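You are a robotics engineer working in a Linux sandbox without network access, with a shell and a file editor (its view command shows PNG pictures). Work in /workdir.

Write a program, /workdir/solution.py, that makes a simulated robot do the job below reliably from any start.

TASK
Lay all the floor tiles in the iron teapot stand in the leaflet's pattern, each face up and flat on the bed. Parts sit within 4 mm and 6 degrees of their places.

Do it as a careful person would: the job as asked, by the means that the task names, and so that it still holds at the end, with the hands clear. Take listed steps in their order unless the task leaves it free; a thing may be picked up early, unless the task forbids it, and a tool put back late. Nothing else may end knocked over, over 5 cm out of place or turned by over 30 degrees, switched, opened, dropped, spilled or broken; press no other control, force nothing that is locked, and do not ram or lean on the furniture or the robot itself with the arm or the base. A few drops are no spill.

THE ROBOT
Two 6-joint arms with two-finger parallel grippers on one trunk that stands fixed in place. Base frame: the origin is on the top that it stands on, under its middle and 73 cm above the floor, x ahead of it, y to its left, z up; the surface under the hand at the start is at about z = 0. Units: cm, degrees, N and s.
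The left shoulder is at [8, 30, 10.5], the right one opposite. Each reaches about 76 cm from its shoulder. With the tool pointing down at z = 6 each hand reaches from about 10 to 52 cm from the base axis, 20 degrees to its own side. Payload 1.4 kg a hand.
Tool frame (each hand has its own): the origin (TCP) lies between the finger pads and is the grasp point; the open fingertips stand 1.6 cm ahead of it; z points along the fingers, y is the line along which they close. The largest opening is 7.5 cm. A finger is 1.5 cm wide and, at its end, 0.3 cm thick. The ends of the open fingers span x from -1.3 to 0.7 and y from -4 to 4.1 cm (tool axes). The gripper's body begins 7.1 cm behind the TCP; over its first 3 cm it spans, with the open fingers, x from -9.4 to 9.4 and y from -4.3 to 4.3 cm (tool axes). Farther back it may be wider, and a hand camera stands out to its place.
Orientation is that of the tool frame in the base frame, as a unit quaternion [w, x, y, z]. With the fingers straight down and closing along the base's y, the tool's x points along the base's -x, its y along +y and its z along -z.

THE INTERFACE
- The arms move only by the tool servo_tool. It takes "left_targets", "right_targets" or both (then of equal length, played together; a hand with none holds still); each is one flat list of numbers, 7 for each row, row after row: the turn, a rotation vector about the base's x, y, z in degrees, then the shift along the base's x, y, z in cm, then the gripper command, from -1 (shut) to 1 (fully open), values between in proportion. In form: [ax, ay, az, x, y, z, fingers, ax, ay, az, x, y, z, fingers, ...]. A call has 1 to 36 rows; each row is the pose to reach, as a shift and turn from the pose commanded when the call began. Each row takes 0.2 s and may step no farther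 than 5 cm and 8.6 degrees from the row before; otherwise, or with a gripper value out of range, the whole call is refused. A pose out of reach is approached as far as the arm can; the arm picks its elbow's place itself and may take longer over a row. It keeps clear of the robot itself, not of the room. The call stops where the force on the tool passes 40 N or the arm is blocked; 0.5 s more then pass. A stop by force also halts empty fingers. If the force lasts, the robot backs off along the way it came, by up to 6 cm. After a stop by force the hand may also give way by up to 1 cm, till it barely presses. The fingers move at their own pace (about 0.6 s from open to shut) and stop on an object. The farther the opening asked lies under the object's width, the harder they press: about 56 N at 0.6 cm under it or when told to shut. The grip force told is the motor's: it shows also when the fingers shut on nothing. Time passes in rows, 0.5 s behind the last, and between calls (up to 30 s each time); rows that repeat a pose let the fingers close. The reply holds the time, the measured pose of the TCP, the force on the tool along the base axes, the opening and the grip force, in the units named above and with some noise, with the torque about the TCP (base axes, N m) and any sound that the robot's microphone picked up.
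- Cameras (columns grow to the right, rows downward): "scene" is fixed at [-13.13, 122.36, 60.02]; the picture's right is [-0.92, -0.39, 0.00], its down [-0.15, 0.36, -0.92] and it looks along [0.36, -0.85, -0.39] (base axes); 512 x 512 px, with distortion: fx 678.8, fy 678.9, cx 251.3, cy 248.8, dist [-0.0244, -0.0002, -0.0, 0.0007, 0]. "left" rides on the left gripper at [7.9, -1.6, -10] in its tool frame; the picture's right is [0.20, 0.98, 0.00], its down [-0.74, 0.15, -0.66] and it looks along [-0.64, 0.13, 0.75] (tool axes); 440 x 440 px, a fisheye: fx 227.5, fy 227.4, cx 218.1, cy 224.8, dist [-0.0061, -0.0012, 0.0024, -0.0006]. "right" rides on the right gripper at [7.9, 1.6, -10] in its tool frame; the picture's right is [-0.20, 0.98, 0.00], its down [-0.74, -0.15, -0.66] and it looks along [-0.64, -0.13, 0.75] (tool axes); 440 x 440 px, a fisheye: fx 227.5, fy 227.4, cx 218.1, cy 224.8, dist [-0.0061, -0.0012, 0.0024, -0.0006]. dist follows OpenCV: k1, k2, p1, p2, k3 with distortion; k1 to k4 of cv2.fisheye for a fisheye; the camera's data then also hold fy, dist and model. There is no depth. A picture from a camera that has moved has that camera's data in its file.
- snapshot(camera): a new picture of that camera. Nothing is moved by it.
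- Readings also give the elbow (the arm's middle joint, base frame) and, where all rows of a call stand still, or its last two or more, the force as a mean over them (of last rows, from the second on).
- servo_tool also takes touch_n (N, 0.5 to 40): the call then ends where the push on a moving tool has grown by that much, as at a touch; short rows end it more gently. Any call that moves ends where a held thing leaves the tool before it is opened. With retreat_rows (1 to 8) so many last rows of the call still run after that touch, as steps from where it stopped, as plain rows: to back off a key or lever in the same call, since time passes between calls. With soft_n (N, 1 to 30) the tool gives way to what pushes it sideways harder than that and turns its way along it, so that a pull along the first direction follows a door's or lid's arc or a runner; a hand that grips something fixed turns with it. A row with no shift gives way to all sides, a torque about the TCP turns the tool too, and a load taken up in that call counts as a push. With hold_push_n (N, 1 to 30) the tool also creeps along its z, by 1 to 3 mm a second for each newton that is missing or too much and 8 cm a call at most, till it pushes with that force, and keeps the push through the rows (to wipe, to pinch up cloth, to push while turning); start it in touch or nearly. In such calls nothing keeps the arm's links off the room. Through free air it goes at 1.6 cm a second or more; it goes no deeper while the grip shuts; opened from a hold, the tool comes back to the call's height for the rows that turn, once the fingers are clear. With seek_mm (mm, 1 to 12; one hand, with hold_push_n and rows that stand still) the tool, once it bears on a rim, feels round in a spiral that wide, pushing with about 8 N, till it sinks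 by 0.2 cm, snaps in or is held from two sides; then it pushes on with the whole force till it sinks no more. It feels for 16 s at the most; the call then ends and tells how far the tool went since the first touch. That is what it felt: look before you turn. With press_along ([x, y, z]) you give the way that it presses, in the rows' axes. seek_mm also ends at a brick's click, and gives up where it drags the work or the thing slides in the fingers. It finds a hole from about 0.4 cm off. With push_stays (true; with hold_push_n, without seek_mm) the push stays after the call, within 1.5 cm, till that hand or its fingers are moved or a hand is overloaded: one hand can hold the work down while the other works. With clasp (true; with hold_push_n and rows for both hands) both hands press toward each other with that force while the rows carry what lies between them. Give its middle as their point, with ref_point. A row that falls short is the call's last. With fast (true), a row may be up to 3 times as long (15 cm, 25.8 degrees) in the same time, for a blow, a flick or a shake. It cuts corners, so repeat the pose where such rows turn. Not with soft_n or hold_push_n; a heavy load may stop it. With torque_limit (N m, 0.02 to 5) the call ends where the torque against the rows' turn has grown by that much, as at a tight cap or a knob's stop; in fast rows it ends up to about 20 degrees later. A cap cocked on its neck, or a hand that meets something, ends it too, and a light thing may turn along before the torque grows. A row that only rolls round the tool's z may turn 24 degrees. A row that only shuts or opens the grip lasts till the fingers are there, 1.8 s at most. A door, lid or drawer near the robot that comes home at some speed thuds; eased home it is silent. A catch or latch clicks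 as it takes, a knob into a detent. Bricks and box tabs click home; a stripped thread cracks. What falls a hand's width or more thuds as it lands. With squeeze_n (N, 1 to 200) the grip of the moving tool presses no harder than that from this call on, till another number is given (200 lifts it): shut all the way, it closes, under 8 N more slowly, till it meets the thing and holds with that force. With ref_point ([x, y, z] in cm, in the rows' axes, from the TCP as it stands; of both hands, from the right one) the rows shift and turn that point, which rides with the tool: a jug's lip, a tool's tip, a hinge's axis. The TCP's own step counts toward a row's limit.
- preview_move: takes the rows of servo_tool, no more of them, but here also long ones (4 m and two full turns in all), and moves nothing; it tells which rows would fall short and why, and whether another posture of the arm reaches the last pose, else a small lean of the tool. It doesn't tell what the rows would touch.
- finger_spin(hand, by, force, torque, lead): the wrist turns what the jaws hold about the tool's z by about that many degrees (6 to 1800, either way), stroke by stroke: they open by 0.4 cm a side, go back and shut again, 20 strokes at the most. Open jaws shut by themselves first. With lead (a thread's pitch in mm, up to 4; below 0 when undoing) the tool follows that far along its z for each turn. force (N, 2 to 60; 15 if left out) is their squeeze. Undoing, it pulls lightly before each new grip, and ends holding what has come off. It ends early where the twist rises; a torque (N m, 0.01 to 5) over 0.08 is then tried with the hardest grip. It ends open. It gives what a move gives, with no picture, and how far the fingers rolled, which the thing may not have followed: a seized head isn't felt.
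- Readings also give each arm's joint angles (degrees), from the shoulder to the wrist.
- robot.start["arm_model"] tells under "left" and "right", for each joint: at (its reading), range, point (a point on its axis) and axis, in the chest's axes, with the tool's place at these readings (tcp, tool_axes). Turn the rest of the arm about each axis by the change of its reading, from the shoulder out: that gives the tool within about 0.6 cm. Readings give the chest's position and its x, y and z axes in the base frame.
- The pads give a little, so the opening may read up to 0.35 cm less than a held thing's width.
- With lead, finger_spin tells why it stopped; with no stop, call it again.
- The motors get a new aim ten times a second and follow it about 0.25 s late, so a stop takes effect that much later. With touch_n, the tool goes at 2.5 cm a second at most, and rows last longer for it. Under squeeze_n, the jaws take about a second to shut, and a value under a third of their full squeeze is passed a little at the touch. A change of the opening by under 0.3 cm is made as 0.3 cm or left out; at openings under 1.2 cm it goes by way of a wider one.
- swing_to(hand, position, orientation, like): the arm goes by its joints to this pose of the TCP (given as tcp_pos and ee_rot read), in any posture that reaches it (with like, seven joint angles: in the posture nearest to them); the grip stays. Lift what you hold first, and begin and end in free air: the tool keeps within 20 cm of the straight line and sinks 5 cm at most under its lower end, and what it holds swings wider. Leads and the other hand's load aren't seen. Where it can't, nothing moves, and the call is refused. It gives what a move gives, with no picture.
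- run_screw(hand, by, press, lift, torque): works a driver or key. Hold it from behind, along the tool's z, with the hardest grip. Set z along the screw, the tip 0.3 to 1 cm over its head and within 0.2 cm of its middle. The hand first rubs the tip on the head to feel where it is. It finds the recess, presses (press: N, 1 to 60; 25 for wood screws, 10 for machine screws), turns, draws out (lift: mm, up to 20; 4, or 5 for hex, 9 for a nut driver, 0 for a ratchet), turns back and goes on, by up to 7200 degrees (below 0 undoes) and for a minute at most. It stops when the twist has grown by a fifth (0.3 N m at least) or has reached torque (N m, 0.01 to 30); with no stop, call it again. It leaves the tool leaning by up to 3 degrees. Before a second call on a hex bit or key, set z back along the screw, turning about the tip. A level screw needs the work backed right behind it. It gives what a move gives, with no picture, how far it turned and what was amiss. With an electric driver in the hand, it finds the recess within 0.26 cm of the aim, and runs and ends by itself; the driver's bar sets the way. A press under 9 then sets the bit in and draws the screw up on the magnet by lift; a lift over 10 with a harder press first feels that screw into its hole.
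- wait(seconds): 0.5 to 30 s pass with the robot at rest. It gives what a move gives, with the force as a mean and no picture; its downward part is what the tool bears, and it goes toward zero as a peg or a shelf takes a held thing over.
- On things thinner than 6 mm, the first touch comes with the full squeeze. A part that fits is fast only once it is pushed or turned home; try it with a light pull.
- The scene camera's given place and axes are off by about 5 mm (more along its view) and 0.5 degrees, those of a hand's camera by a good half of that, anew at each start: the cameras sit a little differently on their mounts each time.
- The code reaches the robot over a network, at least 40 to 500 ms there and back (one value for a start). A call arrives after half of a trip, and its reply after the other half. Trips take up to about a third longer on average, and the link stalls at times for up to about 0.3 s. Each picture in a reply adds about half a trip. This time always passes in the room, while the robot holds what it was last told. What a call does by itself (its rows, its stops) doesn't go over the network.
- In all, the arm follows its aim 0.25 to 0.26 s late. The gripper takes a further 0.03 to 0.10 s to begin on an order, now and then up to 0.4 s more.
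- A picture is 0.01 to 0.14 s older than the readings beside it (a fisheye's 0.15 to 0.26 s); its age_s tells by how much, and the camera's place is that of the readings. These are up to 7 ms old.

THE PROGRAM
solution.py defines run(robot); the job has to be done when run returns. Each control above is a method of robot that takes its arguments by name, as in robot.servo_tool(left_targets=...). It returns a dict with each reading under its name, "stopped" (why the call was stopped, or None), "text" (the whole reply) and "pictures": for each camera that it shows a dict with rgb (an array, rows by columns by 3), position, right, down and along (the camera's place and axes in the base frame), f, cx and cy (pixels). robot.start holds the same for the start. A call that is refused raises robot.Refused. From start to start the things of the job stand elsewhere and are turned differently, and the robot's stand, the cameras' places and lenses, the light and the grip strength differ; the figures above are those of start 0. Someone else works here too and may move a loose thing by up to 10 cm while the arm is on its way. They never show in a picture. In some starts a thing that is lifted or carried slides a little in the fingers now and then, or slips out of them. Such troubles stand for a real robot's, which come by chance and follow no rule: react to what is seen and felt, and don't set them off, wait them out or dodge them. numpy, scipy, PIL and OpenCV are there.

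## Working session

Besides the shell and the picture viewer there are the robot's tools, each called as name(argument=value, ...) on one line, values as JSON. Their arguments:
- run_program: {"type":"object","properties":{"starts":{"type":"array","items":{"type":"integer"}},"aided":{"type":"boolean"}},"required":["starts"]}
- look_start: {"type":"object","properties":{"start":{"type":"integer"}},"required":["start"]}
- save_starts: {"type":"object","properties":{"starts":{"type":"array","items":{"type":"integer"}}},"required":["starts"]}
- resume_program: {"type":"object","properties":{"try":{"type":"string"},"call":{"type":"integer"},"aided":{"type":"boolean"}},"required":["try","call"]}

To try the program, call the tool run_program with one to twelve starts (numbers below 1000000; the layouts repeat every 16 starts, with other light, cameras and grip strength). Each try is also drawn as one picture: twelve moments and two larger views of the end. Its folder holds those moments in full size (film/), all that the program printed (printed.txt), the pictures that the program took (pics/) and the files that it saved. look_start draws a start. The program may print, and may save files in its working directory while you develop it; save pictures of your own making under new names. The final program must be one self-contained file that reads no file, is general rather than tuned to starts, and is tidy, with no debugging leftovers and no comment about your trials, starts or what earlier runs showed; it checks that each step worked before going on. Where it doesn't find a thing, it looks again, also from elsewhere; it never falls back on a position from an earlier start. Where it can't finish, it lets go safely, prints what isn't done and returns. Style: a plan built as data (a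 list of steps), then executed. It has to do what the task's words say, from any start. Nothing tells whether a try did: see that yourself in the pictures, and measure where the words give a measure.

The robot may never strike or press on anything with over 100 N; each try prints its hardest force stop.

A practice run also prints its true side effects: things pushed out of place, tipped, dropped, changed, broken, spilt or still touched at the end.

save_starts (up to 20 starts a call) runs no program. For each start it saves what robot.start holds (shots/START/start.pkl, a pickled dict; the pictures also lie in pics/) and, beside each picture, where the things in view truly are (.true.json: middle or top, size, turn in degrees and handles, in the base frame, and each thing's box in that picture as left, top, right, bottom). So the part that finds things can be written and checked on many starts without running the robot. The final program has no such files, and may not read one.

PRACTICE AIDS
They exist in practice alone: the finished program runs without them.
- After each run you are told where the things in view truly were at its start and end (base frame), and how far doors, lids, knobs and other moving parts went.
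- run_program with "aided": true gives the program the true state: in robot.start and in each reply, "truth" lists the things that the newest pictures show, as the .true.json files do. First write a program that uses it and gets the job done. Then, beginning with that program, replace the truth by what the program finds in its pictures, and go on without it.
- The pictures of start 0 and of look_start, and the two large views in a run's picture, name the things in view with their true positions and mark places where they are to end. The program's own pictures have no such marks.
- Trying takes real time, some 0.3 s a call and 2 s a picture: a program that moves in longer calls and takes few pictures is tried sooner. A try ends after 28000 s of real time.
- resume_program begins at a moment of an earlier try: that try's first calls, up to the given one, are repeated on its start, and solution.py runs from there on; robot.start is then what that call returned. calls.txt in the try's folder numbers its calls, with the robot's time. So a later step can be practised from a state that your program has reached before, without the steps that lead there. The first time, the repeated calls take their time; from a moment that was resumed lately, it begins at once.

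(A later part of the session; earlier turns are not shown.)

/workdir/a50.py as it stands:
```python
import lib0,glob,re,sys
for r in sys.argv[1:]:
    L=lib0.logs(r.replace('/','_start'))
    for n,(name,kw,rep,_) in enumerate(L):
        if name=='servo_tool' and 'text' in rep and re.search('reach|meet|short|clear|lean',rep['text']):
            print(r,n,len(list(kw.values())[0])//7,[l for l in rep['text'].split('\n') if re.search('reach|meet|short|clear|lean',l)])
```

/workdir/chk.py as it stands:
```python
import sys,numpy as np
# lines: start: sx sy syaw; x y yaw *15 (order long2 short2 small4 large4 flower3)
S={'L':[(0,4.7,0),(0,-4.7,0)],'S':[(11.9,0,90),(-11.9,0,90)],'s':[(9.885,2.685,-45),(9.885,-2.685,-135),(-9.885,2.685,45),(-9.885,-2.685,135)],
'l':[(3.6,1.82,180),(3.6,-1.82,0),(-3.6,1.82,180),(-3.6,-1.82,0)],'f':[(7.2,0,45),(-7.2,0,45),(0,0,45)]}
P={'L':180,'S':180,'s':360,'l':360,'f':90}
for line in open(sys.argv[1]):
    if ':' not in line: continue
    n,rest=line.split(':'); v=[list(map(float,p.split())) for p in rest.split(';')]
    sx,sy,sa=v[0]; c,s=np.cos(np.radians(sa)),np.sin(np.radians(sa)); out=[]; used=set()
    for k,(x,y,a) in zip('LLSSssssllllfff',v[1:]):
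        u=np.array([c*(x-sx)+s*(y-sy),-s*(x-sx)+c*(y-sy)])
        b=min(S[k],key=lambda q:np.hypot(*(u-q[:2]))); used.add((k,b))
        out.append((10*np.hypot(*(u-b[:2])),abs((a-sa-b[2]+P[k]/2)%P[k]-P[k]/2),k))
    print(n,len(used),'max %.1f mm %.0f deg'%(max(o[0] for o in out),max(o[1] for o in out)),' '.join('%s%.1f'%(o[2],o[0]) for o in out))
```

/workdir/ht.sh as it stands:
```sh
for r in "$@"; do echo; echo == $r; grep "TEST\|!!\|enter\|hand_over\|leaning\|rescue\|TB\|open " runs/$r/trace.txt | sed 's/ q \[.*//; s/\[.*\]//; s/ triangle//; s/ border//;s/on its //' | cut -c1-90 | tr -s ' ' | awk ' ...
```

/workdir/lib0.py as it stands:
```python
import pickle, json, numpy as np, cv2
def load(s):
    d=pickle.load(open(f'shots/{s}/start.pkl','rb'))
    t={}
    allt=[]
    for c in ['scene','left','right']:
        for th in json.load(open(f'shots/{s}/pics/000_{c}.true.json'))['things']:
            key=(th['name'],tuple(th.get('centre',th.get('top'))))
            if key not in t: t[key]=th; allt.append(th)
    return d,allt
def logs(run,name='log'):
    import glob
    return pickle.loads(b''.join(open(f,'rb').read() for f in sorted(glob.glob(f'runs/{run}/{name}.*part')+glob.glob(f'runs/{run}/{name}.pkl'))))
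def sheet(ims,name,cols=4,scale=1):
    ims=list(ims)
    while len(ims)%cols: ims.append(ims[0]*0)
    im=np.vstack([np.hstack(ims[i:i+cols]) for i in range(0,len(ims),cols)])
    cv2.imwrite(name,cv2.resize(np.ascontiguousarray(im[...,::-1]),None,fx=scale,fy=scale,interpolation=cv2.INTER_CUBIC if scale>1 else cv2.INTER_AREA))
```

run_program(starts=[224,241,235,238,239,242,252,249,243,246,244,250])

```text
start 224: the program ran to its end; ended at 2459 s after 996 calls; force stops 0; side effects: none; picture: runs/041_start224/film.png
truly, at the start (base frame, cm): iron teapot stand middle [32.5, 5.0, 1.1], turned -90.0 degrees; long border tile middle [47.0, 3.3, 0.6], turned -95.0 degrees; long border tile middle [22.8, 4.3, 0.6], turned 91.0 degrees; short border tile middle [42.1, 31.9, 0.6], turned 90.0 degrees; small triangle tile middle [34.4, 34.1, 0.6], turned -115.0 degrees; small triangle tile middle [37.7, 45.8, 0.6], turned -105.0 degrees; small triangle tile middle [46.8, -23.1, 0.6], turned -51.0 degrees; small triangle tile middle [30.0, -33.7, 0.6], turned 24.0 degrees; large triangle tile middle [48.4, 37.7, 0.6], turned 133.0 degrees; large triangle tile middle [20.6, 42.1, 0.6], turned 152.0 degrees; large triangle tile middle [45.4, -14.9, 0.6], turned 143.0 degrees; large triangle tile middle [33.2, -23.1, 0.6], turned 99.0 degrees; flower tile middle [13.1, 8.7, 0.6], turned -108.0 degrees; flower tile middle [14.0, -6.2, 0.6], turned -127.0 degrees; flower tile middle [46.4, 49.3, 0.6], turned -11.0 degrees; tile leaflet middle [62.0, 6.7, 13.3], turned -91.0 degrees
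truly, at the end (base frame, cm): iron teapot stand middle [32.5, 5.0, 1.1], turned -90.0 degrees; long border tile middle [37.3, 4.9, 2.0], turned 90.0 degrees; long border tile middle [27.7, 5.0, 2.0], turned 90.0 degrees; short border tile middle [32.4, 17.0, 2.0], turned 0.0 degrees; short border tile middle [32.5, -7.0, 2.0], turned 180.0 degrees; small triangle tile middle [29.7, 15.0, 2.0], turned 45.0 degrees; small triangle tile middle [35.1, 15.0, 2.0], turned -44.0 degrees; small triangle tile middle [35.2, -4.8, 2.0], turned -135.0 degrees; small triangle tile middle [29.6, -4.9, 2.0], turned 135.0 degrees; large triangle tile middle [34.4, 1.3, 2.0], turned 90.0 degrees; large triangle tile middle [34.5, 8.7, 2.0], turned 89.0 degrees; large triangle tile middle [30.5, 1.3, 2.0], turned -91.0 degrees; large triangle tile middle [30.5, 8.8, 2.0], turned -90.0 degrees; flower tile middle [32.5, 12.3, 2.0], turned -135.0 degrees; flower tile middle [32.5, -2.3, 2.0], turned -44.0 degrees; flower tile middle [32.4, 5.0, 2.0], turned 135.0 degrees
188 lay the short border at (-11.9, 0): a short border has slipped in the fingers
598 lay the large triangle at (3.6, 1.82): a large triangle doesn't lie as it was last seen
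real 3066 cpu 311

start 241: the program ran to its end; ended at 2916 s after 1167 calls; force stops 0; side effects: none; picture: runs/041_start241/film.png
truly, at the start (base frame, cm): iron teapot stand middle [40.9, 14.4, 1.1], turned -136.0 degrees; long border tile middle [48.9, 8.6, 0.6], turned -137.0 degrees; long border tile middle [27.3, 36.8, 0.6], turned -121.0 degrees; short border tile middle [65.1, 36.1, 0.6], turned -56.0 degrees; short border tile middle [21.9, -3.5, 0.6], turned -79.0 degrees; small triangle tile middle [72.3, 30.3, 0.6], turned -126.0 degrees; small triangle tile middle [33.2, 25.6, 0.6], turned -105.0 degrees; small triangle tile middle [17.5, -13.8, 0.6], turned 56.0 degrees; small triangle tile middle [26.8, 17.6, 0.6], turned 92.0 degrees; large triangle tile middle [78.7, 28.0, 0.6], turned 67.0 degrees; large triangle tile middle [50.2, 46.0, 0.6], turned 17.0 degrees; large triangle tile middle [11.7, -10.1, 0.6], turned -126.0 degrees; large triangle tile middle [8.4, 4.6, 0.6], turned 46.0 degrees; flower tile middle [38.6, 54.4, 0.6], turned -155.0 degrees; flower tile middle [22.7, -18.4, 0.6], turned 152.0 degrees; flower tile middle [59.5, 58.0, 0.6], turned -26.0 degrees
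truly, at the end (base frame, cm): iron teapot stand middle [40.9, 14.4, 1.1], turned -136.0 degrees; long border tile middle [44.2, 11.0, 2.0], turned 44.0 degrees; long border tile middle [37.5, 17.8, 2.0], turned -135.0 degrees; short border tile middle [49.4, 22.9, 2.0], turned -45.0 degrees; short border tile middle [32.3, 6.0, 2.0], turned -45.0 degrees; small triangle tile middle [31.8, 9.4, 2.0], turned 89.0 degrees; small triangle tile middle [46.0, 23.4, 2.0], turned 0.0 degrees; small triangle tile middle [35.6, 5.4, 2.0], turned 179.0 degrees; small triangle tile middle [50.0, 19.4, 2.0], turned -90.0 degrees; large triangle tile middle [37.0, 13.4, 2.0], turned -136.0 degrees; large triangle tile middle [44.8, 15.5, 2.0], turned 45.0 degrees; large triangle tile middle [42.0, 18.3, 2.0], turned -136.0 degrees; large triangle tile middle [39.6, 10.5, 2.0], turned 43.0 degrees; flower tile middle [46.0, 19.6, 2.0], turned 89.0 degrees; flower tile middle [35.7, 9.3, 2.0], turned 179.0 degrees; flower tile middle [41.0, 14.5, 2.0], turned 179.0 degrees
real 3346 cpu 339

start 235: the program ran to its end; ended at 2540 s after 993 calls; force stops 0; side effects: none; picture: runs/041_start235/film.png
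truly, at the start (base frame, cm): iron teapot stand middle [33.3, -15.2, 1.1], turned -90.0 degrees; long border tile middle [45.7, -10.3, 0.6], turned -93.0 degrees; long border tile middle [12.2, 8.3, 0.6], turned -86.0 degrees; short border tile middle [49.7, 12.5, 0.6], turned 35.0 degrees; short border tile middle [45.9, -33.3, 0.6], turned -101.0 degrees; small triangle tile middle [38.4, 7.1, 0.6], turned 31.0 degrees; small triangle tile middle [31.5, -38.4, 0.6], turned -79.0 degrees; small triangle tile middle [10.3, -42.7, 0.6], turned -30.0 degrees; large triangle tile middle [47.9, 29.0, 0.6], turned -77.0 degrees; large triangle tile middle [36.3, 23.6, 0.6], turned 142.0 degrees; large triangle tile middle [41.2, -47.4, 0.6], turned 5.0 degrees; large triangle tile middle [22.7, -47.2, 0.6], turned 135.0 degrees; flower tile middle [22.9, 9.6, 0.6], turned -41.0 degrees; flower tile middle [13.7, -14.9, 0.6], turned 97.0 degrees; flower tile middle [31.1, 6.4, 0.6], turned -166.0 degrees; tile leaflet middle [61.8, -18.0, 13.3], turned -90.0 degrees
truly, at the end (base frame, cm): iron teapot stand middle [33.3, -15.2, 1.1], turned -90.0 degrees; long border tile middle [38.1, -15.2, 2.0], turned -90.0 degrees; long border tile middle [28.5, -15.1, 2.0], turned -90.0 degrees; short border tile middle [33.3, -27.2, 2.0], turned -179.0 degrees; short border tile middle [33.3, -3.2, 2.0], turned -180.0 degrees; small triangle tile middle [30.7, -25.2, 2.0], turned 135.0 degrees; small triangle tile middle [36.1, -5.2, 2.0], turned -45.0 degrees; small triangle tile middle [30.5, -5.3, 2.0], turned 45.0 degrees; small triangle tile middle [36.1, -25.1, 2.0], turned -136.0 degrees; large triangle tile middle [35.1, -19.0, 2.0], turned 90.0 degrees; large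 triangle tile middle [31.3, -18.9, 2.0], turned -90.0 degrees; large triangle tile middle [35.0, -11.6, 2.0], turned 90.0 degrees; large triangle tile middle [31.3, -11.5, 2.0], turned -90.0 degrees; flower tile middle [33.3, -22.6, 2.0], turned -135.0 degrees; flower tile middle [33.2, -7.9, 2.0], turned -136.0 degrees; flower tile middle [33.4, -15.3, 2.0], turned -45.0 degrees
581 lay the large triangle at (3.6, 1.82): the right arm stopped: stopped in row 14 (right hand): the held thing l
real 3043 cpu 306

start 238: the program ran to its end; ended at 2494 s after 1063 calls; force stops 0; side effects: none; picture: runs/041_start238/film.png
truly, at the start (base frame, cm): iron teapot stand middle [39.5, 16.5, 1.1], turned -135.0 degrees; long border tile middle [43.3, 3.7, 0.6], turned -137.0 degrees; long border tile middle [35.3, 33.1, 0.6], turned -154.0 degrees; short border tile middle [75.0, 21.3, 0.6], turned -56.0 degrees; short border tile middle [23.8, -2.7, 0.6], turned -143.0 degrees; small triangle tile middle [46.7, 43.8, 0.6], turned 38.0 degrees; small triangle tile middle [62.5, 40.2, 0.6], turned 55.0 degrees; small triangle tile middle [26.4, -22.3, 0.6], turned 52.0 degrees; small triangle tile middle [35.6, -12.2, 0.6], turned -44.0 degrees; large triangle tile middle [53.0, 49.9, 0.6], turned 134.0 degrees; large triangle tile middle [51.9, 34.0, 0.6], turned -19.0 degrees; large triangle tile middle [29.4, -7.7, 0.6], turned -126.0 degrees; large triangle tile middle [15.6, 5.5, 0.6], turned 155.0 degrees; flower tile middle [72.7, 40.4, 0.6], turned -175.0 degrees; flower tile middle [17.4, 20.8, 0.6], turned 131.0 degrees; flower tile middle [38.0, 55.4, 0.6], turned 120.0 degrees
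truly, at the end (base frame, cm): iron teapot stand middle [39.5, 16.5, 1.1], turned -135.0 degrees; long border tile middle [42.9, 13.2, 2.0], turned -135.0 degrees; long border tile middle [36.2, 20.0, 2.0], turned -135.0 degrees; short border tile middle [48.0, 25.0, 2.0], turned -45.0 degrees; short border tile middle [30.9, 8.2, 2.0], turned 135.0 degrees; small triangle tile middle [48.6, 21.6, 2.0], turned -91.0 degrees; small triangle tile middle [44.6, 25.5, 2.0], turned 2.0 degrees; small triangle tile middle [30.3, 11.5, 2.0], turned 90.0 degrees; small triangle tile middle [34.4, 7.7, 2.0], turned 179.0 degrees; large triangle tile middle [35.5, 15.3, 2.0], turned -136.0 degrees; large triangle tile middle [38.3, 12.6, 2.0], turned 45.0 degrees; large triangle tile middle [43.5, 17.7, 2.0], turned 44.0 degrees; large triangle tile middle [40.8, 20.6, 2.0], turned -135.0 degrees; flower tile middle [44.6, 21.7, 2.0], turned -91.0 degrees; flower tile middle [34.3, 11.5, 2.0], turned 180.0 degrees; flower tile middle [39.5, 16.6, 2.0], turned -1.0 degrees
647 lay the red flower at (-7.2, 0): no room for the fingers at a red flower
660 lay the red flower at (-7.2, 0): no room for the fingers at a red flower
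real 2999 cpu 299

start 239: the program ran to its end; ended at 2259 s after 1041 calls; force stops 0; side effects: none; picture: runs/041_start239/film.png
truly, at the start (base frame, cm): iron teapot stand middle [32.5, 5.0, 1.1], turned -90.0 degrees; long border tile middle [44.8, 10.3, 0.6], turned -82.0 degrees; long border tile middle [11.0, 0.7, 0.6], turned -112.0 degrees; short border tile middle [37.0, 32.3, 0.6], turned 105.0 degrees; short border tile middle [28.0, -15.2, 0.6], turned -11.0 degrees; small triangle tile middle [12.7, 16.5, 0.6], turned 76.0 degrees; small triangle tile middle [25.2, 26.2, 0.6], turned -126.0 degrees; small triangle tile middle [20.8, -4.4, 0.6], turned -132.0 degrees; small triangle tile middle [21.5, 11.7, 0.6], turned -20.0 degrees; large triangle tile middle [55.0, 25.4, 0.6], turned -147.0 degrees; large triangle tile middle [40.7, -25.5, 0.6], turned -37.0 degrees; flower tile middle [43.8, 47.7, 0.6], turned -8.0 degrees; flower tile middle [25.3, -22.9, 0.6], turned -138.0 degrees; flower tile middle [55.1, 35.6, 0.6], turned 125.0 degrees; tile leaflet middle [63.8, -3.5, 13.3], turned -89.0 degrees
truly, at the end (base frame, cm): iron teapot stand middle [32.5, 5.0, 1.1], turned -90.0 degrees; long border tile middle [37.3, 4.9, 2.0], turned -90.0 degrees; long border tile middle [27.7, 5.1, 2.0], turned -90.0 degrees; short border tile middle [32.5, 17.0, 2.0], turned 0.0 degrees; short border tile middle [32.5, -7.0, 2.0], turned 0.0 degrees; small triangle tile middle [29.7, 15.0, 2.0], turned 46.0 degrees; small triangle tile middle [35.3, -5.0, 2.0], turned -134.0 degrees; small triangle tile middle [29.7, -5.0, 2.0], turned 135.0 degrees; small triangle tile middle [35.2, 15.0, 2.0], turned -43.0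 degrees; large triangle tile middle [30.5, 8.7, 2.0], turned -90.0 degrees; large triangle tile middle [34.4, 8.7, 2.0], turned 90.0 degrees; large triangle tile middle [34.5, 1.4, 2.0], turned 90.0 degrees; large triangle tile middle [30.6, 1.4, 2.0], turned -90.0 degrees; flower tile middle [32.5, 12.3, 2.0], turned 135.0 degrees; flower tile middle [32.4, -2.3, 2.0], turned -45.0 degrees; flower tile middle [32.5, 5.0, 2.0], turned -135.0 degrees
154 lay the long border at (0, -4.7): the left arm stopped: stopped in row 5 (left hand): the held thing left the 
230 lay the long border at (0, -4.7): the left arm stopped: stopped in row 7 (left hand): the held thing left the 
real 2873 cpu 321

start 242: the program ran to its end; ended at 3029 s after 1292 calls; force stops 0; side effects: none; picture: runs/041_start242/film.png
truly, at the start (base frame, cm): iron teapot stand middle [42.0, 17.2, 1.1], turned -134.0 degrees; long border tile middle [55.2, 15.5, 0.6], turned -135.0 degrees; long border tile middle [32.0, 22.4, 0.6], turned 44.0 degrees; short border tile middle [44.2, 40.3, 0.6], turned -42.0 degrees; short border tile middle [28.7, -21.6, 0.6], turned -156.0 degrees; small triangle tile middle [59.3, 37.5, 0.6], turned 122.0 degrees; small triangle tile middle [79.0, 23.8, 0.6], turned 122.0 degrees; small triangle tile middle [18.0, -21.3, 0.6], turned 29.0 degrees; small triangle tile middle [17.2, 1.6, 0.6], turned -150.0 degrees; large triangle tile middle [49.4, 60.0, 0.6], turned 17.0 degrees; large triangle tile middle [34.0, 47.0, 0.6], turned 15.0 degrees; large triangle tile middle [18.3, 25.6, 0.6], turned 147.0 degrees; flower tile middle [77.4, 42.2, 0.6], turned 115.0 degrees; flower tile middle [22.6, -5.1, 0.6], turned -62.0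 degrees; flower tile middle [70.2, 35.7, 0.6], turned 119.0 degrees; tile leaflet middle [63.9, -0.7, 13.3], turned -131.0 degrees
truly, at the end (base frame, cm): iron teapot stand middle [42.0, 17.2, 1.1], turned -134.0 degrees; long border tile middle [45.4, 13.9, 2.0], turned 46.0 degrees; long border tile middle [38.5, 20.6, 2.0], turned 46.0 degrees; short border tile middle [50.2, 26.0, 2.0], turned -44.0 degrees; short border tile middle [33.7, 8.5, 2.0], turned -44.0 degrees; small triangle tile middle [51.0, 22.5, 2.0], turned -89.0 degrees; small triangle tile middle [33.0, 12.0, 2.0], turned 92.0 degrees; small triangle tile middle [37.0, 8.3, 2.0], turned -178.0 degrees; small triangle tile middle [46.8, 26.3, 2.0], turned 2.0 degrees; large triangle tile middle [43.1, 21.3, 2.0], turned -134.0 degrees; large triangle tile middle [45.8, 18.4, 2.0], turned 45.0 degrees; large triangle tile middle [38.1, 15.8, 2.0], turned -133.0 degrees; large triangle tile middle [40.7, 13.4, 2.0], turned 46.0 degrees; flower tile middle [46.9, 22.5, 2.0], turned -179.0 degrees; flower tile middle [36.9, 12.0, 2.0], turned 1.0 degrees; flower tile middle [42.0, 17.3, 2.0], turned 1.0 degrees
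811 lay the red flower at (-7.2, 0): the left arm stopped: stopped in row 6 (left hand): the held thing left the t
852 lay the red flower at (-7.2, 0): the left arm stopped: stopped in row 4 (left hand): the held thing left the t
real 3450 cpu 395

start 252: the program ran to its end; ended at 2033 s after 967 calls; force stops 0; side effects: none; picture: runs/041_start252/film.png
truly, at the start (base frame, cm): iron teapot stand middle [33.4, -6.0, 1.1], turned -91.0 degrees; long border tile middle [44.3, -4.6, 0.6], turned -92.0 degrees; long border tile middle [21.5, -12.9, 0.6], turned -87.0 degrees; short border tile middle [31.9, 18.8, 0.6], turned -1.0 degrees; short border tile middle [40.5, -31.2, 0.6], turned -114.0 degrees; small triangle tile middle [23.0, 37.5, 0.6], turned 3.0 degrees; small triangle tile middle [16.0, -16.8, 0.6], turned -100.0 degrees; large triangle tile middle [51.5, 26.5, 0.6], turned 137.0 degrees; large triangle tile middle [36.1, -47.3, 0.6], turned -168.0 degrees; large triangle tile middle [32.2, -36.0, 0.6], turned 92.0 degrees; flower tile middle [51.7, 13.5, 0.6], turned 146.0 degrees; flower tile middle [20.9, -30.8, 0.6], turned 111.0 degrees; flower tile middle [36.3, 35.1, 0.6], turned 49.0 degrees; tile leaflet middle [58.1, -13.3, 13.3], turned -88.0 degrees
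truly, at the end (base frame, cm): iron teapot stand middle [33.4, -6.0, 1.1], turned -91.0 degrees; long border tile middle [38.2, -6.0, 2.0], turned -91.0 degrees; long border tile middle [28.6, -6.0, 2.0], turned -91.0 degrees; short border tile middle [33.5, 6.0, 2.0], turned -1.0 degrees; short border tile middle [33.3, -18.0, 2.0], turned 179.0 degrees; small triangle tile middle [36.0, -15.9, 2.0], turned -136.0 degrees; small triangle tile middle [30.9, 3.9, 2.0], turned 45.0 degrees; small triangle tile middle [36.3, 4.0, 2.0], turned -46.0 degrees; small triangle tile middle [30.5, -16.0, 2.0], turned 134.0 degrees; large triangle tile middle [35.4, -2.3, 2.0], turned 89.0 degrees; large triangle tile middle [35.4, -9.7, 2.0], turned 89.0 degrees; large triangle tile middle [31.5, -9.8, 2.0], turned -91.0 degrees; large triangle tile middle [31.5, -2.3, 2.0], turned -91.0 degrees; flower tile middle [33.2, -13.4, 2.0], turned -136.0 degrees; flower tile middle [33.5, 1.2, 2.0], turned -46.0 degrees; flower tile middle [33.4, -6.1, 2.0], turned -136.0 degrees
real 2760 cpu 363

start 249: the program ran to its end; ended at 2598 s after 993 calls; force stops 0; side effects: none; picture: runs/041_start249/film.png
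truly, at the start (base frame, cm): iron teapot stand middle [35.6, -23.7, 1.1], turned -80.0 degrees; long border tile middle [48.2, -38.0, 0.6], turned 90.0 degrees; long border tile middle [20.5, -25.4, 0.6], turned -86.0 degrees; short border tile middle [45.7, 15.7, 0.6], turned 161.0 degrees; short border tile middle [35.6, -51.8, 0.6], turned -89.0 degrees; small triangle tile middle [49.6, 4.4, 0.6], turned 91.0 degrees; small triangle tile middle [24.9, -67.0, 0.6], turned 142.0 degrees; small triangle tile middle [13.1, -23.4, 0.6], turned -130.0 degrees; large triangle tile middle [14.4, -4.2, 0.6], turned -127.0 degrees; large triangle tile middle [11.3, -14.7, 0.6], turned -150.0 degrees; large triangle tile middle [22.9, -52.6, 0.6], turned -166.0 degrees; large triangle tile middle [41.8, -57.3, 0.6], turned -90.0 degrees; flower tile middle [27.9, 14.4, 0.6], turned 20.0 degrees; flower tile middle [12.2, -41.7, 0.6], turned -157.0 degrees; flower tile middle [0.6, -17.1, 0.6], turned -33.0 degrees; tile leaflet middle [61.9, -20.9, 13.3], turned -92.0 degrees
truly, at the end (base frame, cm): iron teapot stand middle [35.6, -23.7, 1.1], turned -80.0 degrees; long border tile middle [30.9, -24.4, 2.0], turned 100.0 degrees; long border tile middle [40.3, -22.8, 2.0], turned -80.0 degrees; short border tile middle [37.6, -35.5, 2.0], turned 10.0 degrees; short border tile middle [33.6, -11.8, 2.0], turned 10.0 degrees; small triangle tile middle [34.6, -33.9, 2.0], turned 145.0 degrees; small triangle tile middle [31.2, -14.4, 2.0], turned 56.0 degrees; small triangle tile middle [36.7, -13.3, 2.0], turned -35.0 degrees; small triangle tile middle [40.0, -33.1, 2.0], turned -126.0 degrees; large triangle tile middle [36.9, -19.8, 2.0], turned 100.0 degrees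; large triangle tile middle [33.2, -20.4, 2.0], turned -80.0 degrees; large triangle tile middle [34.4, -27.6, 2.0], turned -80.0 degrees; large triangle tile middle [38.1, -27.0, 2.0], turned 100.0 degrees; flower tile middle [34.3, -16.6, 2.0], turned -35.0 degrees; flower tile middle [36.9, -30.9, 2.0], turned 144.0 degrees; flower tile middle [35.7, -23.7, 2.0], turned -125.0 degrees
523 lay the red flower at (7.2, 0): the right arm stopped: stopped in row 6 (right hand): the held thing left the 
831 lay the large triangle at (-3.6, -1.82): the right arm stopped: stopped in row 12 (right hand): the held thing
real 3030 cpu 299

start 243: the program ran to its end; ended at 2466 s after 1108 calls; force stops 0; side effects: none; picture: runs/041_start243/film.png
truly, at the start (base frame, cm): iron teapot stand middle [40.0, -14.8, 1.1], turned -39.0 degrees; long border tile middle [53.2, -10.4, 0.6], turned -45.0 degrees; long border tile middle [34.6, -39.3, 0.6], turned -163.0 degrees; short border tile middle [16.0, -18.0, 0.6], turned 153.0 degrees; short border tile middle [59.7, -42.5, 0.6], turned -153.0 degrees; small triangle tile middle [8.0, 5.4, 0.6], turned 70.0 degrees; small triangle tile middle [15.2, 2.6, 0.6], turned -27.0 degrees; small triangle tile middle [67.3, -35.1, 0.6], turned 128.0 degrees; small triangle tile middle [68.8, -46.5, 0.6], turned -110.0 degrees; large triangle tile middle [29.5, 6.5, 0.6], turned -132.0 degrees; large triangle tile middle [30.5, -26.0, 0.6], turned -88.0 degrees; large triangle tile middle [75.8, -22.0, 0.6], turned -39.0 degrees; large triangle tile middle [64.0, -28.0, 0.6], turned 12.0 degrees; flower tile middle [36.6, 17.2, 0.6], turned -44.0 degrees; flower tile middle [42.9, -49.6, 0.6],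 turned -128.0 degrees; flower tile middle [15.5, 15.7, 0.6], turned 22.0 degrees
truly, at the end (base frame, cm): iron teapot stand middle [40.0, -14.8, 1.1], turned -39.0 degrees; long border tile middle [43.0, -11.1, 2.0], turned 141.0 degrees; long border tile middle [37.0, -18.6, 2.0], turned 141.0 degrees; short border tile middle [49.2, -22.5, 2.0], turned -129.0 degrees; short border tile middle [30.7, -7.3, 2.0], turned -129.0 degrees; small triangle tile middle [49.5, -19.0, 2.0], turned -84.0 degrees; small triangle tile middle [30.5, -10.6, 2.0], turned 95.0 degrees; small triangle tile middle [45.9, -23.2, 2.0], turned -175.0 degrees; small triangle tile middle [34.0, -6.3, 2.0], turned 6.0 degrees; large triangle tile middle [43.9, -15.7, 2.0], turned 141.0 degrees; large triangle tile middle [38.4, -11.0, 2.0], turned 140.0 degrees; large triangle tile middle [35.9, -14.1, 2.0], turned -39.0 degrees; large triangle tile middle [41.5, -18.6, 2.0], turned -39.0 degrees; flower tile middle [45.6, -19.5, 2.0], turned 96.0 degrees; flower tile middle [34.3, -10.3, 2.0], turned -175.0 degrees; flower tile middle [39.9, -14.8, 2.0], turned 6.0 degrees
real 3052 cpu 333

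start 246: the program ran to its end; ended at 2253 s after 1047 calls; force stops 0; side effects: none; picture: runs/041_start246/film.png
truly, at the start (base frame, cm): iron teapot stand middle [32.5, -15.0, 1.1], turned -90.0 degrees; long border tile middle [45.2, -11.5, 0.6], turned -83.0 degrees; long border tile middle [21.1, -16.4, 0.6], turned -101.0 degrees; short border tile middle [28.0, 12.1, 0.6], turned 36.0 degrees; short border tile middle [56.0, -48.7, 0.6], turned 152.0 degrees; small triangle tile middle [16.5, 8.4, 0.6], turned 85.0 degrees; small triangle tile middle [40.0, 4.9, 0.6], turned 160.0 degrees; small triangle tile middle [42.2, -42.2, 0.6], turned 91.0 degrees; small triangle tile middle [17.2, -37.9, 0.6], turned -88.0 degrees; large triangle tile middle [47.2, 13.3, 0.6], turned -114.0 degrees; large triangle tile middle [6.6, 15.9, 0.6], turned 152.0 degrees; large triangle tile middle [52.0, -40.1, 0.6], turned 4.0 degrees; large triangle tile middle [35.4, -42.8, 0.6], turned -93.0 degrees; flower tile middle [44.2, -28.1, 0.6], turned -152.0 degrees; flower tile middle [39.1, 29.2, 0.6], turned -139.0 degrees; tile leaflet middle [62.1, -14.4, 13.3], turned -93.0 degrees
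truly, at the end (base frame, cm): iron teapot stand middle [32.5, -15.0, 1.1], turned -90.0 degrees; long border tile middle [37.3, -14.9, 2.0], turned -90.0 degrees; long border tile middle [27.8, -15.0, 2.0], turned -90.0 degrees; short border tile middle [32.6, -27.0, 2.0], turned 0.0 degrees; short border tile middle [32.4, -3.0, 2.0], turned 180.0 degrees; small triangle tile middle [29.8, -5.0, 2.0], turned 44.0 degrees; small triangle tile middle [29.9, -25.0, 2.0], turned 135.0 degrees; small triangle tile middle [35.3, -5.0, 2.0], turned -45.0 degrees; small triangle tile middle [35.1, -25.0, 2.0], turned -135.0 degrees; large triangle tile middle [30.5, -18.7, 2.0], turned -90.0 degrees; large triangle tile middle [34.4, -18.6, 2.0], turned 90.0 degrees; large triangle tile middle [34.4, -11.5, 2.0], turned 90.0 degrees; large triangle tile middle [30.6, -11.4, 2.0], turned -90.0 degrees; flower tile middle [32.5, -22.3, 2.0], turned 135.0 degrees; flower tile middle [32.5, -7.9, 2.0], turned -45.0 degrees; flower tile middle [32.6, -15.0, 2.0], turned -45.0 degrees
54 fetch the far tiles: a large triangle isn't to be seen where it lay
225 lay the short border at (11.9, 0): the right arm stopped: stopped in row 6 (right hand): the held thing left t
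real 2833 cpu 313

start 244: the program ran to its end; ended at 2163 s after 989 calls; force stops 0; side effects: none; picture: runs/041_start244/film.png
truly, at the start (base frame, cm): iron teapot stand middle [39.9, -21.1, 1.1], turned -45.0 degrees; long border tile middle [49.0, -15.6, 0.6], turned 139.0 degrees; long border tile middle [35.7, -49.0, 0.6], turned -29.0 degrees; short border tile middle [24.2, 10.5, 0.6], turned -170.0 degrees; short border tile middle [57.6, -41.3, 0.6], turned 100.0 degrees; small triangle tile middle [20.3, -27.3, 0.6], turned -173.0 degrees; small triangle tile middle [21.8, -0.5, 0.6], turned -156.0 degrees; small triangle tile middle [46.4, -46.8, 0.6], turned -70.0 degrees; small triangle tile middle [32.5, -31.0, 0.6], turned 88.0 degrees; large triangle tile middle [13.2, -22.9, 0.6], turned -153.0 degrees; large triangle tile middle [7.1, -10.4, 0.6], turned 20.0 degrees; large triangle tile middle [73.7, -32.4, 0.6], turned -28.0 degrees; large triangle tile middle [51.8, -51.9, 0.6], turned 12.0 degrees; flower tile middle [36.0, 8.8, 0.6], turned 115.0 degrees; flower tile middle [38.0, -37.5, 0.6], turned -14.0 degrees; flower tile middle [9.0, 3.2, 0.6], turned 147.0 degrees
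truly, at the end (base frame, cm): iron teapot stand middle [39.9, -21.1, 1.1], turned -45.0 degrees; long border tile middle [43.3, -17.8, 2.0], turned 135.0 degrees; long border tile middle [36.4, -24.4, 2.0], turned -45.0 degrees; short border tile middle [48.3, -29.7, 2.0], turned -135.0 degrees; short border tile middle [31.4, -12.6, 2.0], turned 45.0 degrees; small triangle tile middle [48.7, -26.2, 2.0], turned -90.0 degrees; small triangle tile middle [45.0, -30.0, 2.0], turned 178.0 degrees; small triangle tile middle [34.8, -11.9, 2.0], turned 0.0 degrees; small triangle tile middle [31.0, -16.0, 2.0], turned 89.0 degrees; large triangle tile middle [43.8, -22.4, 2.0], turned 135.0 degrees; large triangle tile middle [35.9, -19.9, 2.0], turned -45.0 degrees; large triangle tile middle [41.1, -25.0, 2.0], turned -45.0 degrees; large triangle tile middle [38.6, -17.3, 2.0], turned 136.0 degrees; flower tile middle [44.9, -26.2, 2.0], turned 0.0 degrees; flower tile middle [34.7, -16.0, 2.0], turned -90.0 degrees; flower tile middle [39.7, -21.2, 2.0], turned 90.0 degrees
536 lay the red flower at (-7.2, 0): a red flower isn't to be seen where it lay
781 lay the large triangle at (-3.6, -1.82): the left arm stopped: it fell short
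real 2795 cpu 339

start 250: the program ran to its end; ended at 2315 s after 888 calls; force stops 0; side effects: none; picture: runs/041_start250/film.png
truly, at the start (base frame, cm): iron teapot stand middle [31.5, -37.5, 1.1], turned -89.0 degrees; long border tile middle [45.7, -28.5, 0.6], turned 94.0 degrees; long border tile middle [20.2, -39.1, 0.6], turned -87.0 degrees; short border tile middle [12.1, 0.4, 0.6], turned -36.0 degrees; short border tile middle [9.1, -48.2, 0.6], turned 108.0 degrees; small triangle tile middle [15.0, -35.8, 0.6], turned -76.0 degrees; small triangle tile middle [47.2, -11.9, 0.6], turned 63.0 degrees; small triangle tile middle [30.7, -67.9, 0.6], turned 29.0 degrees; small triangle tile middle [29.7, -59.6, 0.6], turned 9.0 degrees; large triangle tile middle [29.1, -11.0, 0.6], turned 65.0 degrees; large triangle tile middle [27.0, 12.4, 0.6], turned -164.0 degrees; large triangle tile middle [52.3, -59.7, 0.6], turned -117.0 degrees; large triangle tile middle [18.6, -64.4, 0.6], turned 60.0 degrees; flower tile middle [8.7, -15.6, 0.6], turned -142.0 degrees; flower tile middle [40.8, -61.8, 0.6], turned 149.0 degrees; flower tile middle [35.4, 6.0, 0.6], turned -72.0 degrees
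truly, at the end (base frame, cm): iron teapot stand middle [31.5, -37.5, 1.1], turned -89.0 degrees; long border tile middle [36.3, -37.5, 2.0], turned -89.0 degrees; long border tile middle [26.7, -37.6, 2.0], turned -89.0 degrees; short border tile middle [31.6, -49.5, 2.0], turned 1.0 degrees; short border tile middle [31.2, -25.5, 2.0], turned -179.0 degrees; small triangle tile middle [28.9, -47.4, 2.0], turned 133.0 degrees; small triangle tile middle [34.5, -47.5, 2.0], turned -134.0 degrees; small triangle tile middle [34.1, -27.4, 2.0], turned -44.0 degrees; small triangle tile middle [28.6, -27.6, 2.0], turned 46.0 degrees; large triangle tile middle [29.5, -33.8, 2.0], turned -89.0 degrees; large triangle tile middle [33.5, -41.0, 2.0], turned 91.0 degrees; large triangle tile middle [29.6, -41.1, 2.0], turned -89.0 degrees; large triangle tile middle [33.3, -33.7, 2.0], turned 91.0 degrees; flower tile middle [31.2, -30.2, 2.0], turned 136.0 degrees; flower tile middle [31.6, -44.7, 2.0], turned -44.0 degrees; flower tile middle [31.4, -37.5, 2.0], turned -44.0 degrees
56 fetch the far tiles: a large triangle isn't to be seen where it lay
real 2856 cpu 275
```

```bash
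cd /workdir && cat > e041.txt <<'EOF'
224: 32.5 5.0 -90; 37.3 4.9 90; 27.7 5.0 90; 32.4 17.0 0; 32.5 -7.0 180; 29.7 15.0 45; 35.1 15.0 -44; 35.2 -4.8 -135; 29.6 -4.9 135; 34.4 1.3 90; 34.5 8.7 89; 30.5 1.3 -91; 30.5 8.8 -90; 32.5 12.3 -135; 32.5 -2.3 -44; 32.4 5.0 135
241: 40.9 14.4 -136; 44.2 11.0 44; 37.5 17.8 -135; 49.4 22.9 -45; 32.3 6.0 -45; 31.8 9.4 89; 46.0 23.4 0; 35.6 5.4 179; 50.0 19.4 -90; 37.0 13.4 -136; 44.8 15.5 45; 42.0 18.3 -136; 39.6 10.5 43; 46.0 19.6 89; 35.7 9.3 179; 41.0 14.5 179
235: 33.3 -15.2 -90; 38.1 -15.2 -90; 28.5 -15.1 -90; 33.3 -27.2 -179; 33.3 -3.2 -180; 30.7 -25.2 135; 36.1 -5.2 -45; 30.5 -5.3 45; 36.1 -25.1 -136; 35.1 -19.0 90; 31.3 -18.9 -90; 35.0 -11.6 90; 31.3 -11.5 -90; 33.3 -22.6 -135; 33.2 -7.9 -136; 33.4 -15.3 -45
238: 39.5 16.5 -135; 42.9 13.2 -135; 36.2 20.0 -135; 48.0 25.0 -45; 30.9 8.2 135; 48.6 21.6 -91; 44.6 25.5 2; 30.3 11.5 90; 34.4 7.7 179; 35.5 15.3 -136; 38.3 12.6 45; 43.5 17.7 44; 40.8 20.6 -135; 44.6 21.7 -91; 34.3 11.5 180; 39.5 16.6 -1
239: 32.5 5.0 -90; 37.3 4.9 -90; 27.7 5.1 -90; 32.5 17.0 0; 32.5 -7.0 0; 29.7 15.0 46; 35.3 -5.0 -134; 29.7 -5.0 135; 35.2 15.0 -43; 30.5 8.7 -90; 34.4 8.7 90; 34.5 1.4 90; 30.6 1.4 -90; 32.5 12.3 135; 32.4 -2.3 -45; 32.5 5.0 -135
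242: 42.0 17.2 -134; 45.4 13.9 46; 38.5 20.6 46; 50.2 26.0 -44; 33.7 8.5 -44; 51.0 22.5 -89; 33.0 12.0 92; 37.0 8.3 -178; 46.8 26.3 2; 43.1 21.3 -134; 45.8 18.4 45; 38.1 15.8 -133; 40.7 13.4 46; 46.9 22.5 -179; 36.9 12.0 1; 42.0 17.3 1
252: 33.4 -6.0 -91; 38.2 -6.0 -91; 28.6 -6.0 -91; 33.5 6.0 -1; 33.3 -18.0 179; 36.0 -15.9 -136; 30.9 3.9 45; 36.3 4.0 -46; 30.5 -16.0 134; 35.4 -2.3 89; 35.4 -9.7 89; 31.5 -9.8 -91; 31.5 -2.3 -91; 33.2 -13.4 -136; 33.5 1.2 -46; 33.4 -6.1 -136
249: 35.6 -23.7 -80; 30.9 -24.4 100; 40.3 -22.8 -80; 37.6 -35.5 10; 33.6 -11.8 10; 34.6 -33.9 145; 31.2 -14.4 56; 36.7 -13.3 -35; 40.0 -33.1 -126; 36.9 -19.8 100; 33.2 -20.4 -80; 34.4 -27.6 -80; 38.1 -27.0 100; 34.3 -16.6 -35; 36.9 -30.9 144; 35.7 -23.7 -125
243: 40.0 -14.8 -39; 43.0 -11.1 141; 37.0 -18.6 141; 49.2 -22.5 -129; 30.7 -7.3 -129; 49.5 -19.0 -84; 30.5 -10.6 95; 45.9 -23.2 -175; 34.0 -6.3 6; 43.9 -15.7 141; 38.4 -11.0 140; 35.9 -14.1 -39; 41.5 -18.6 -39; 45.6 -19.5 96; 34.3 -10.3 -175; 39.9 -14.8 6
246: 32.5 -15.0 -90; 37.3 -14.9 -90; 27.8 -15.0 -90; 32.6 -27.0 0; 32.4 -3.0 180; 29.8 -5.0 44; 29.9 -25.0 135; 35.3 -5.0 -45; 35.1 -25.0 -135; 30.5 -18.7 -90; 34.4 -18.6 90; 34.4 -11.5 90; 30.6 -11.4 -90; 32.5 -22.3 135; 32.5 -7.9 -45; 32.6 -15.0 -45
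244: 39.9 -21.1 -45; 43.3 -17.8 135; 36.4 -24.4 -45; 48.3 -29.7 -135; 31.4 -12.6 45; 48.7 -26.2 -90; 45.0 -30.0 178; 34.8 -11.9 0; 31.0 -16.0 89; 43.8 -22.4 135; 35.9 -19.9 -45; 41.1 -25.0 -45; 38.6 -17.3 136; 44.9 -26.2 0; 34.7 -16.0 -90; 39.7 -21.2 90
250: 31.5 -37.5 -89; 36.3 -37.5 -89; 26.7 -37.6 -89; 31.6 -49.5 1; 31.2 -25.5 -179; 28.9 -47.4 133; 34.5 -47.5 -134; 34.1 -27.4 -44; 28.6 -27.6 46; 29.5 -33.8 -89; 33.5 -41.0 91; 29.6 -41.1 -89; 33.3 -33.7 91; 31.2 -30.2 136; 31.6 -44.7 -44; 31.4 -37.5 -44
EOF
python3 chk.py e041.txt | cut -c1-30; for s in 224 241 235 238 239 242 252 249 243 246 244 250; do echo == $s; grep '!!' runs/041_start$s/trace.txt | sed 's/; the comm.*//; s/ stopped: stopped in row.*left the tool/ SLIP/' | cut -c1-120; done; timeout 500 python3 a50.py 041/{224,241,235,238,239,242,252,249,243,246,244,250} | cut -c1-250
```

```text
224 15 max 2.7 mm 1 deg L1.4 L
241 15 max 2.5 mm 1 deg L0.4 L
235 15 max 2.1 mm 1 deg L1.0 L
238 15 max 3.2 mm 2 deg L0.8 L
239 15 max 2.1 mm 2 deg L1.4 L
242 15 max 2.6 mm 1 deg L0.4 L
252 15 max 2.5 mm 1 deg L1.3 L
249 15 max 2.6 mm 1 deg L1.4 L
243 15 max 2.2 mm 1 deg L0.6 L
246 15 max 2.1 mm 1 deg L1.4 L
244 15 max 3.1 mm 2 deg L0.8 L
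250 15 max 2.2 mm 3 deg L1.3 L
== 224
 188 !! lay the short border at (-11.9, 0): a short border has slipped in the fingers
 598 !! lay the large triangle at (3.6, 1.82): a large triangle doesn't lie as it was last seen
 633 !! lay the large triangle at (3.6, 1.82): the right hand doesn't get to its place
 648 !! lay the large triangle at (3.6, 1.82): the right arm SLIP
== 241
== 235
 581 !! lay the large triangle at (3.6, 1.82): the right arm SLIP
== 238
 647 !! lay the red flower at (-7.2, 0): no room for the fingers at a red flower
 660 !! lay the red flower at (-7.2, 0): no room for the fingers at a red flower
 832 !! lay the large triangle at (3.6, -1.82): the left hand doesn't get to its place
== 239
 154 !! lay the long border at (0, -4.7): the left arm SLIP
 230 !! lay the long border at (0, -4.7): the left arm SLIP
 355 !! lay the short border at (-11.9, 0): the right arm SLIP
 848 !! lay the large triangle at (-3.6, 1.82): a large triangle doesn't lie as it was last seen
== 242
 811 !! lay the red flower at (-7.2, 0): the left arm SLIP
 852 !! lay the red flower at (-7.2, 0): the left arm SLIP
1188 !! lay the blue flower at (0, 0): the left arm stopped: it fell short
== 252
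== 249
 523 !! lay the red flower at (7.2, 0): the right arm SLIP
 831 !! lay the large triangle at (-3.6, -1.82): the right arm SLIP
== 243
== 246
  54 !! fetch the far tiles: a large triangle isn't to be seen where it lay
 225 !! lay the short border at (11.9, 0): the right arm SLIP
 884 !! lay the blue flower at (0, 0): the left arm SLIP
 925 !! lay the blue flower at (0, 0): the left arm SLIP
 962 !! lay the blue flower at (0, 0): the right hand doesn't get to its place
== 244
 536 !! lay the red flower at (-7.2, 0): a red flower isn't to be seen where it lay
 781 !! lay the large triangle at (-3.6, -1.82): the left arm stopped: it fell short
== 250
  56 !! fetch the far tiles: a large triangle isn't to be seen where it lay
041/242 1188 2 ["left hand out of reach, approached as far as the arm can: row 1 (row 1: the arm can't take that pose from this posture; short by 0.0 cm and 4.0 degrees)"]
041/244 781 1 ['left hand out of reach, approached as far as the arm can: row 1 (row 1: the arm would meet the other arm; short by 0.6 cm and 1.0 degrees)']
```

```bash
cd /workdir && cat > fin.py <<'EOF'
# sheet of the last pictures of each try that show most of the stand
import sys,glob,os,cv2,numpy as np
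ims=[]
for d in sorted(glob.glob(f'runs/{sys.argv[1]}_start*')):
    fs=sorted(glob.glob(d+'/pics/*_*t.png'),key=lambda f:int(os.path.basename(f).split('_')[0]))[-4:]
    if not fs: continue
    def score(f):
        im=cv2.imread(f)[20:300].astype(int); return ((im[...,0]-im[...,2])>45).sum()
    im=cv2.imread(max(fs,key=score))[:330].copy(); cv2.putText(im,d.split('start')[1],(3,20),0,0.7,(255,255,255),2); ims.append(im)
while len(ims)%4: ims.append(ims[0]*0)
cv2.imwrite('v/a.png',np.vstack([np.hstack(ims[i:i+4]) for i in range(0,len(ims),4)]))
EOF
python3 fin.py 041
```

```text
(no output)
```

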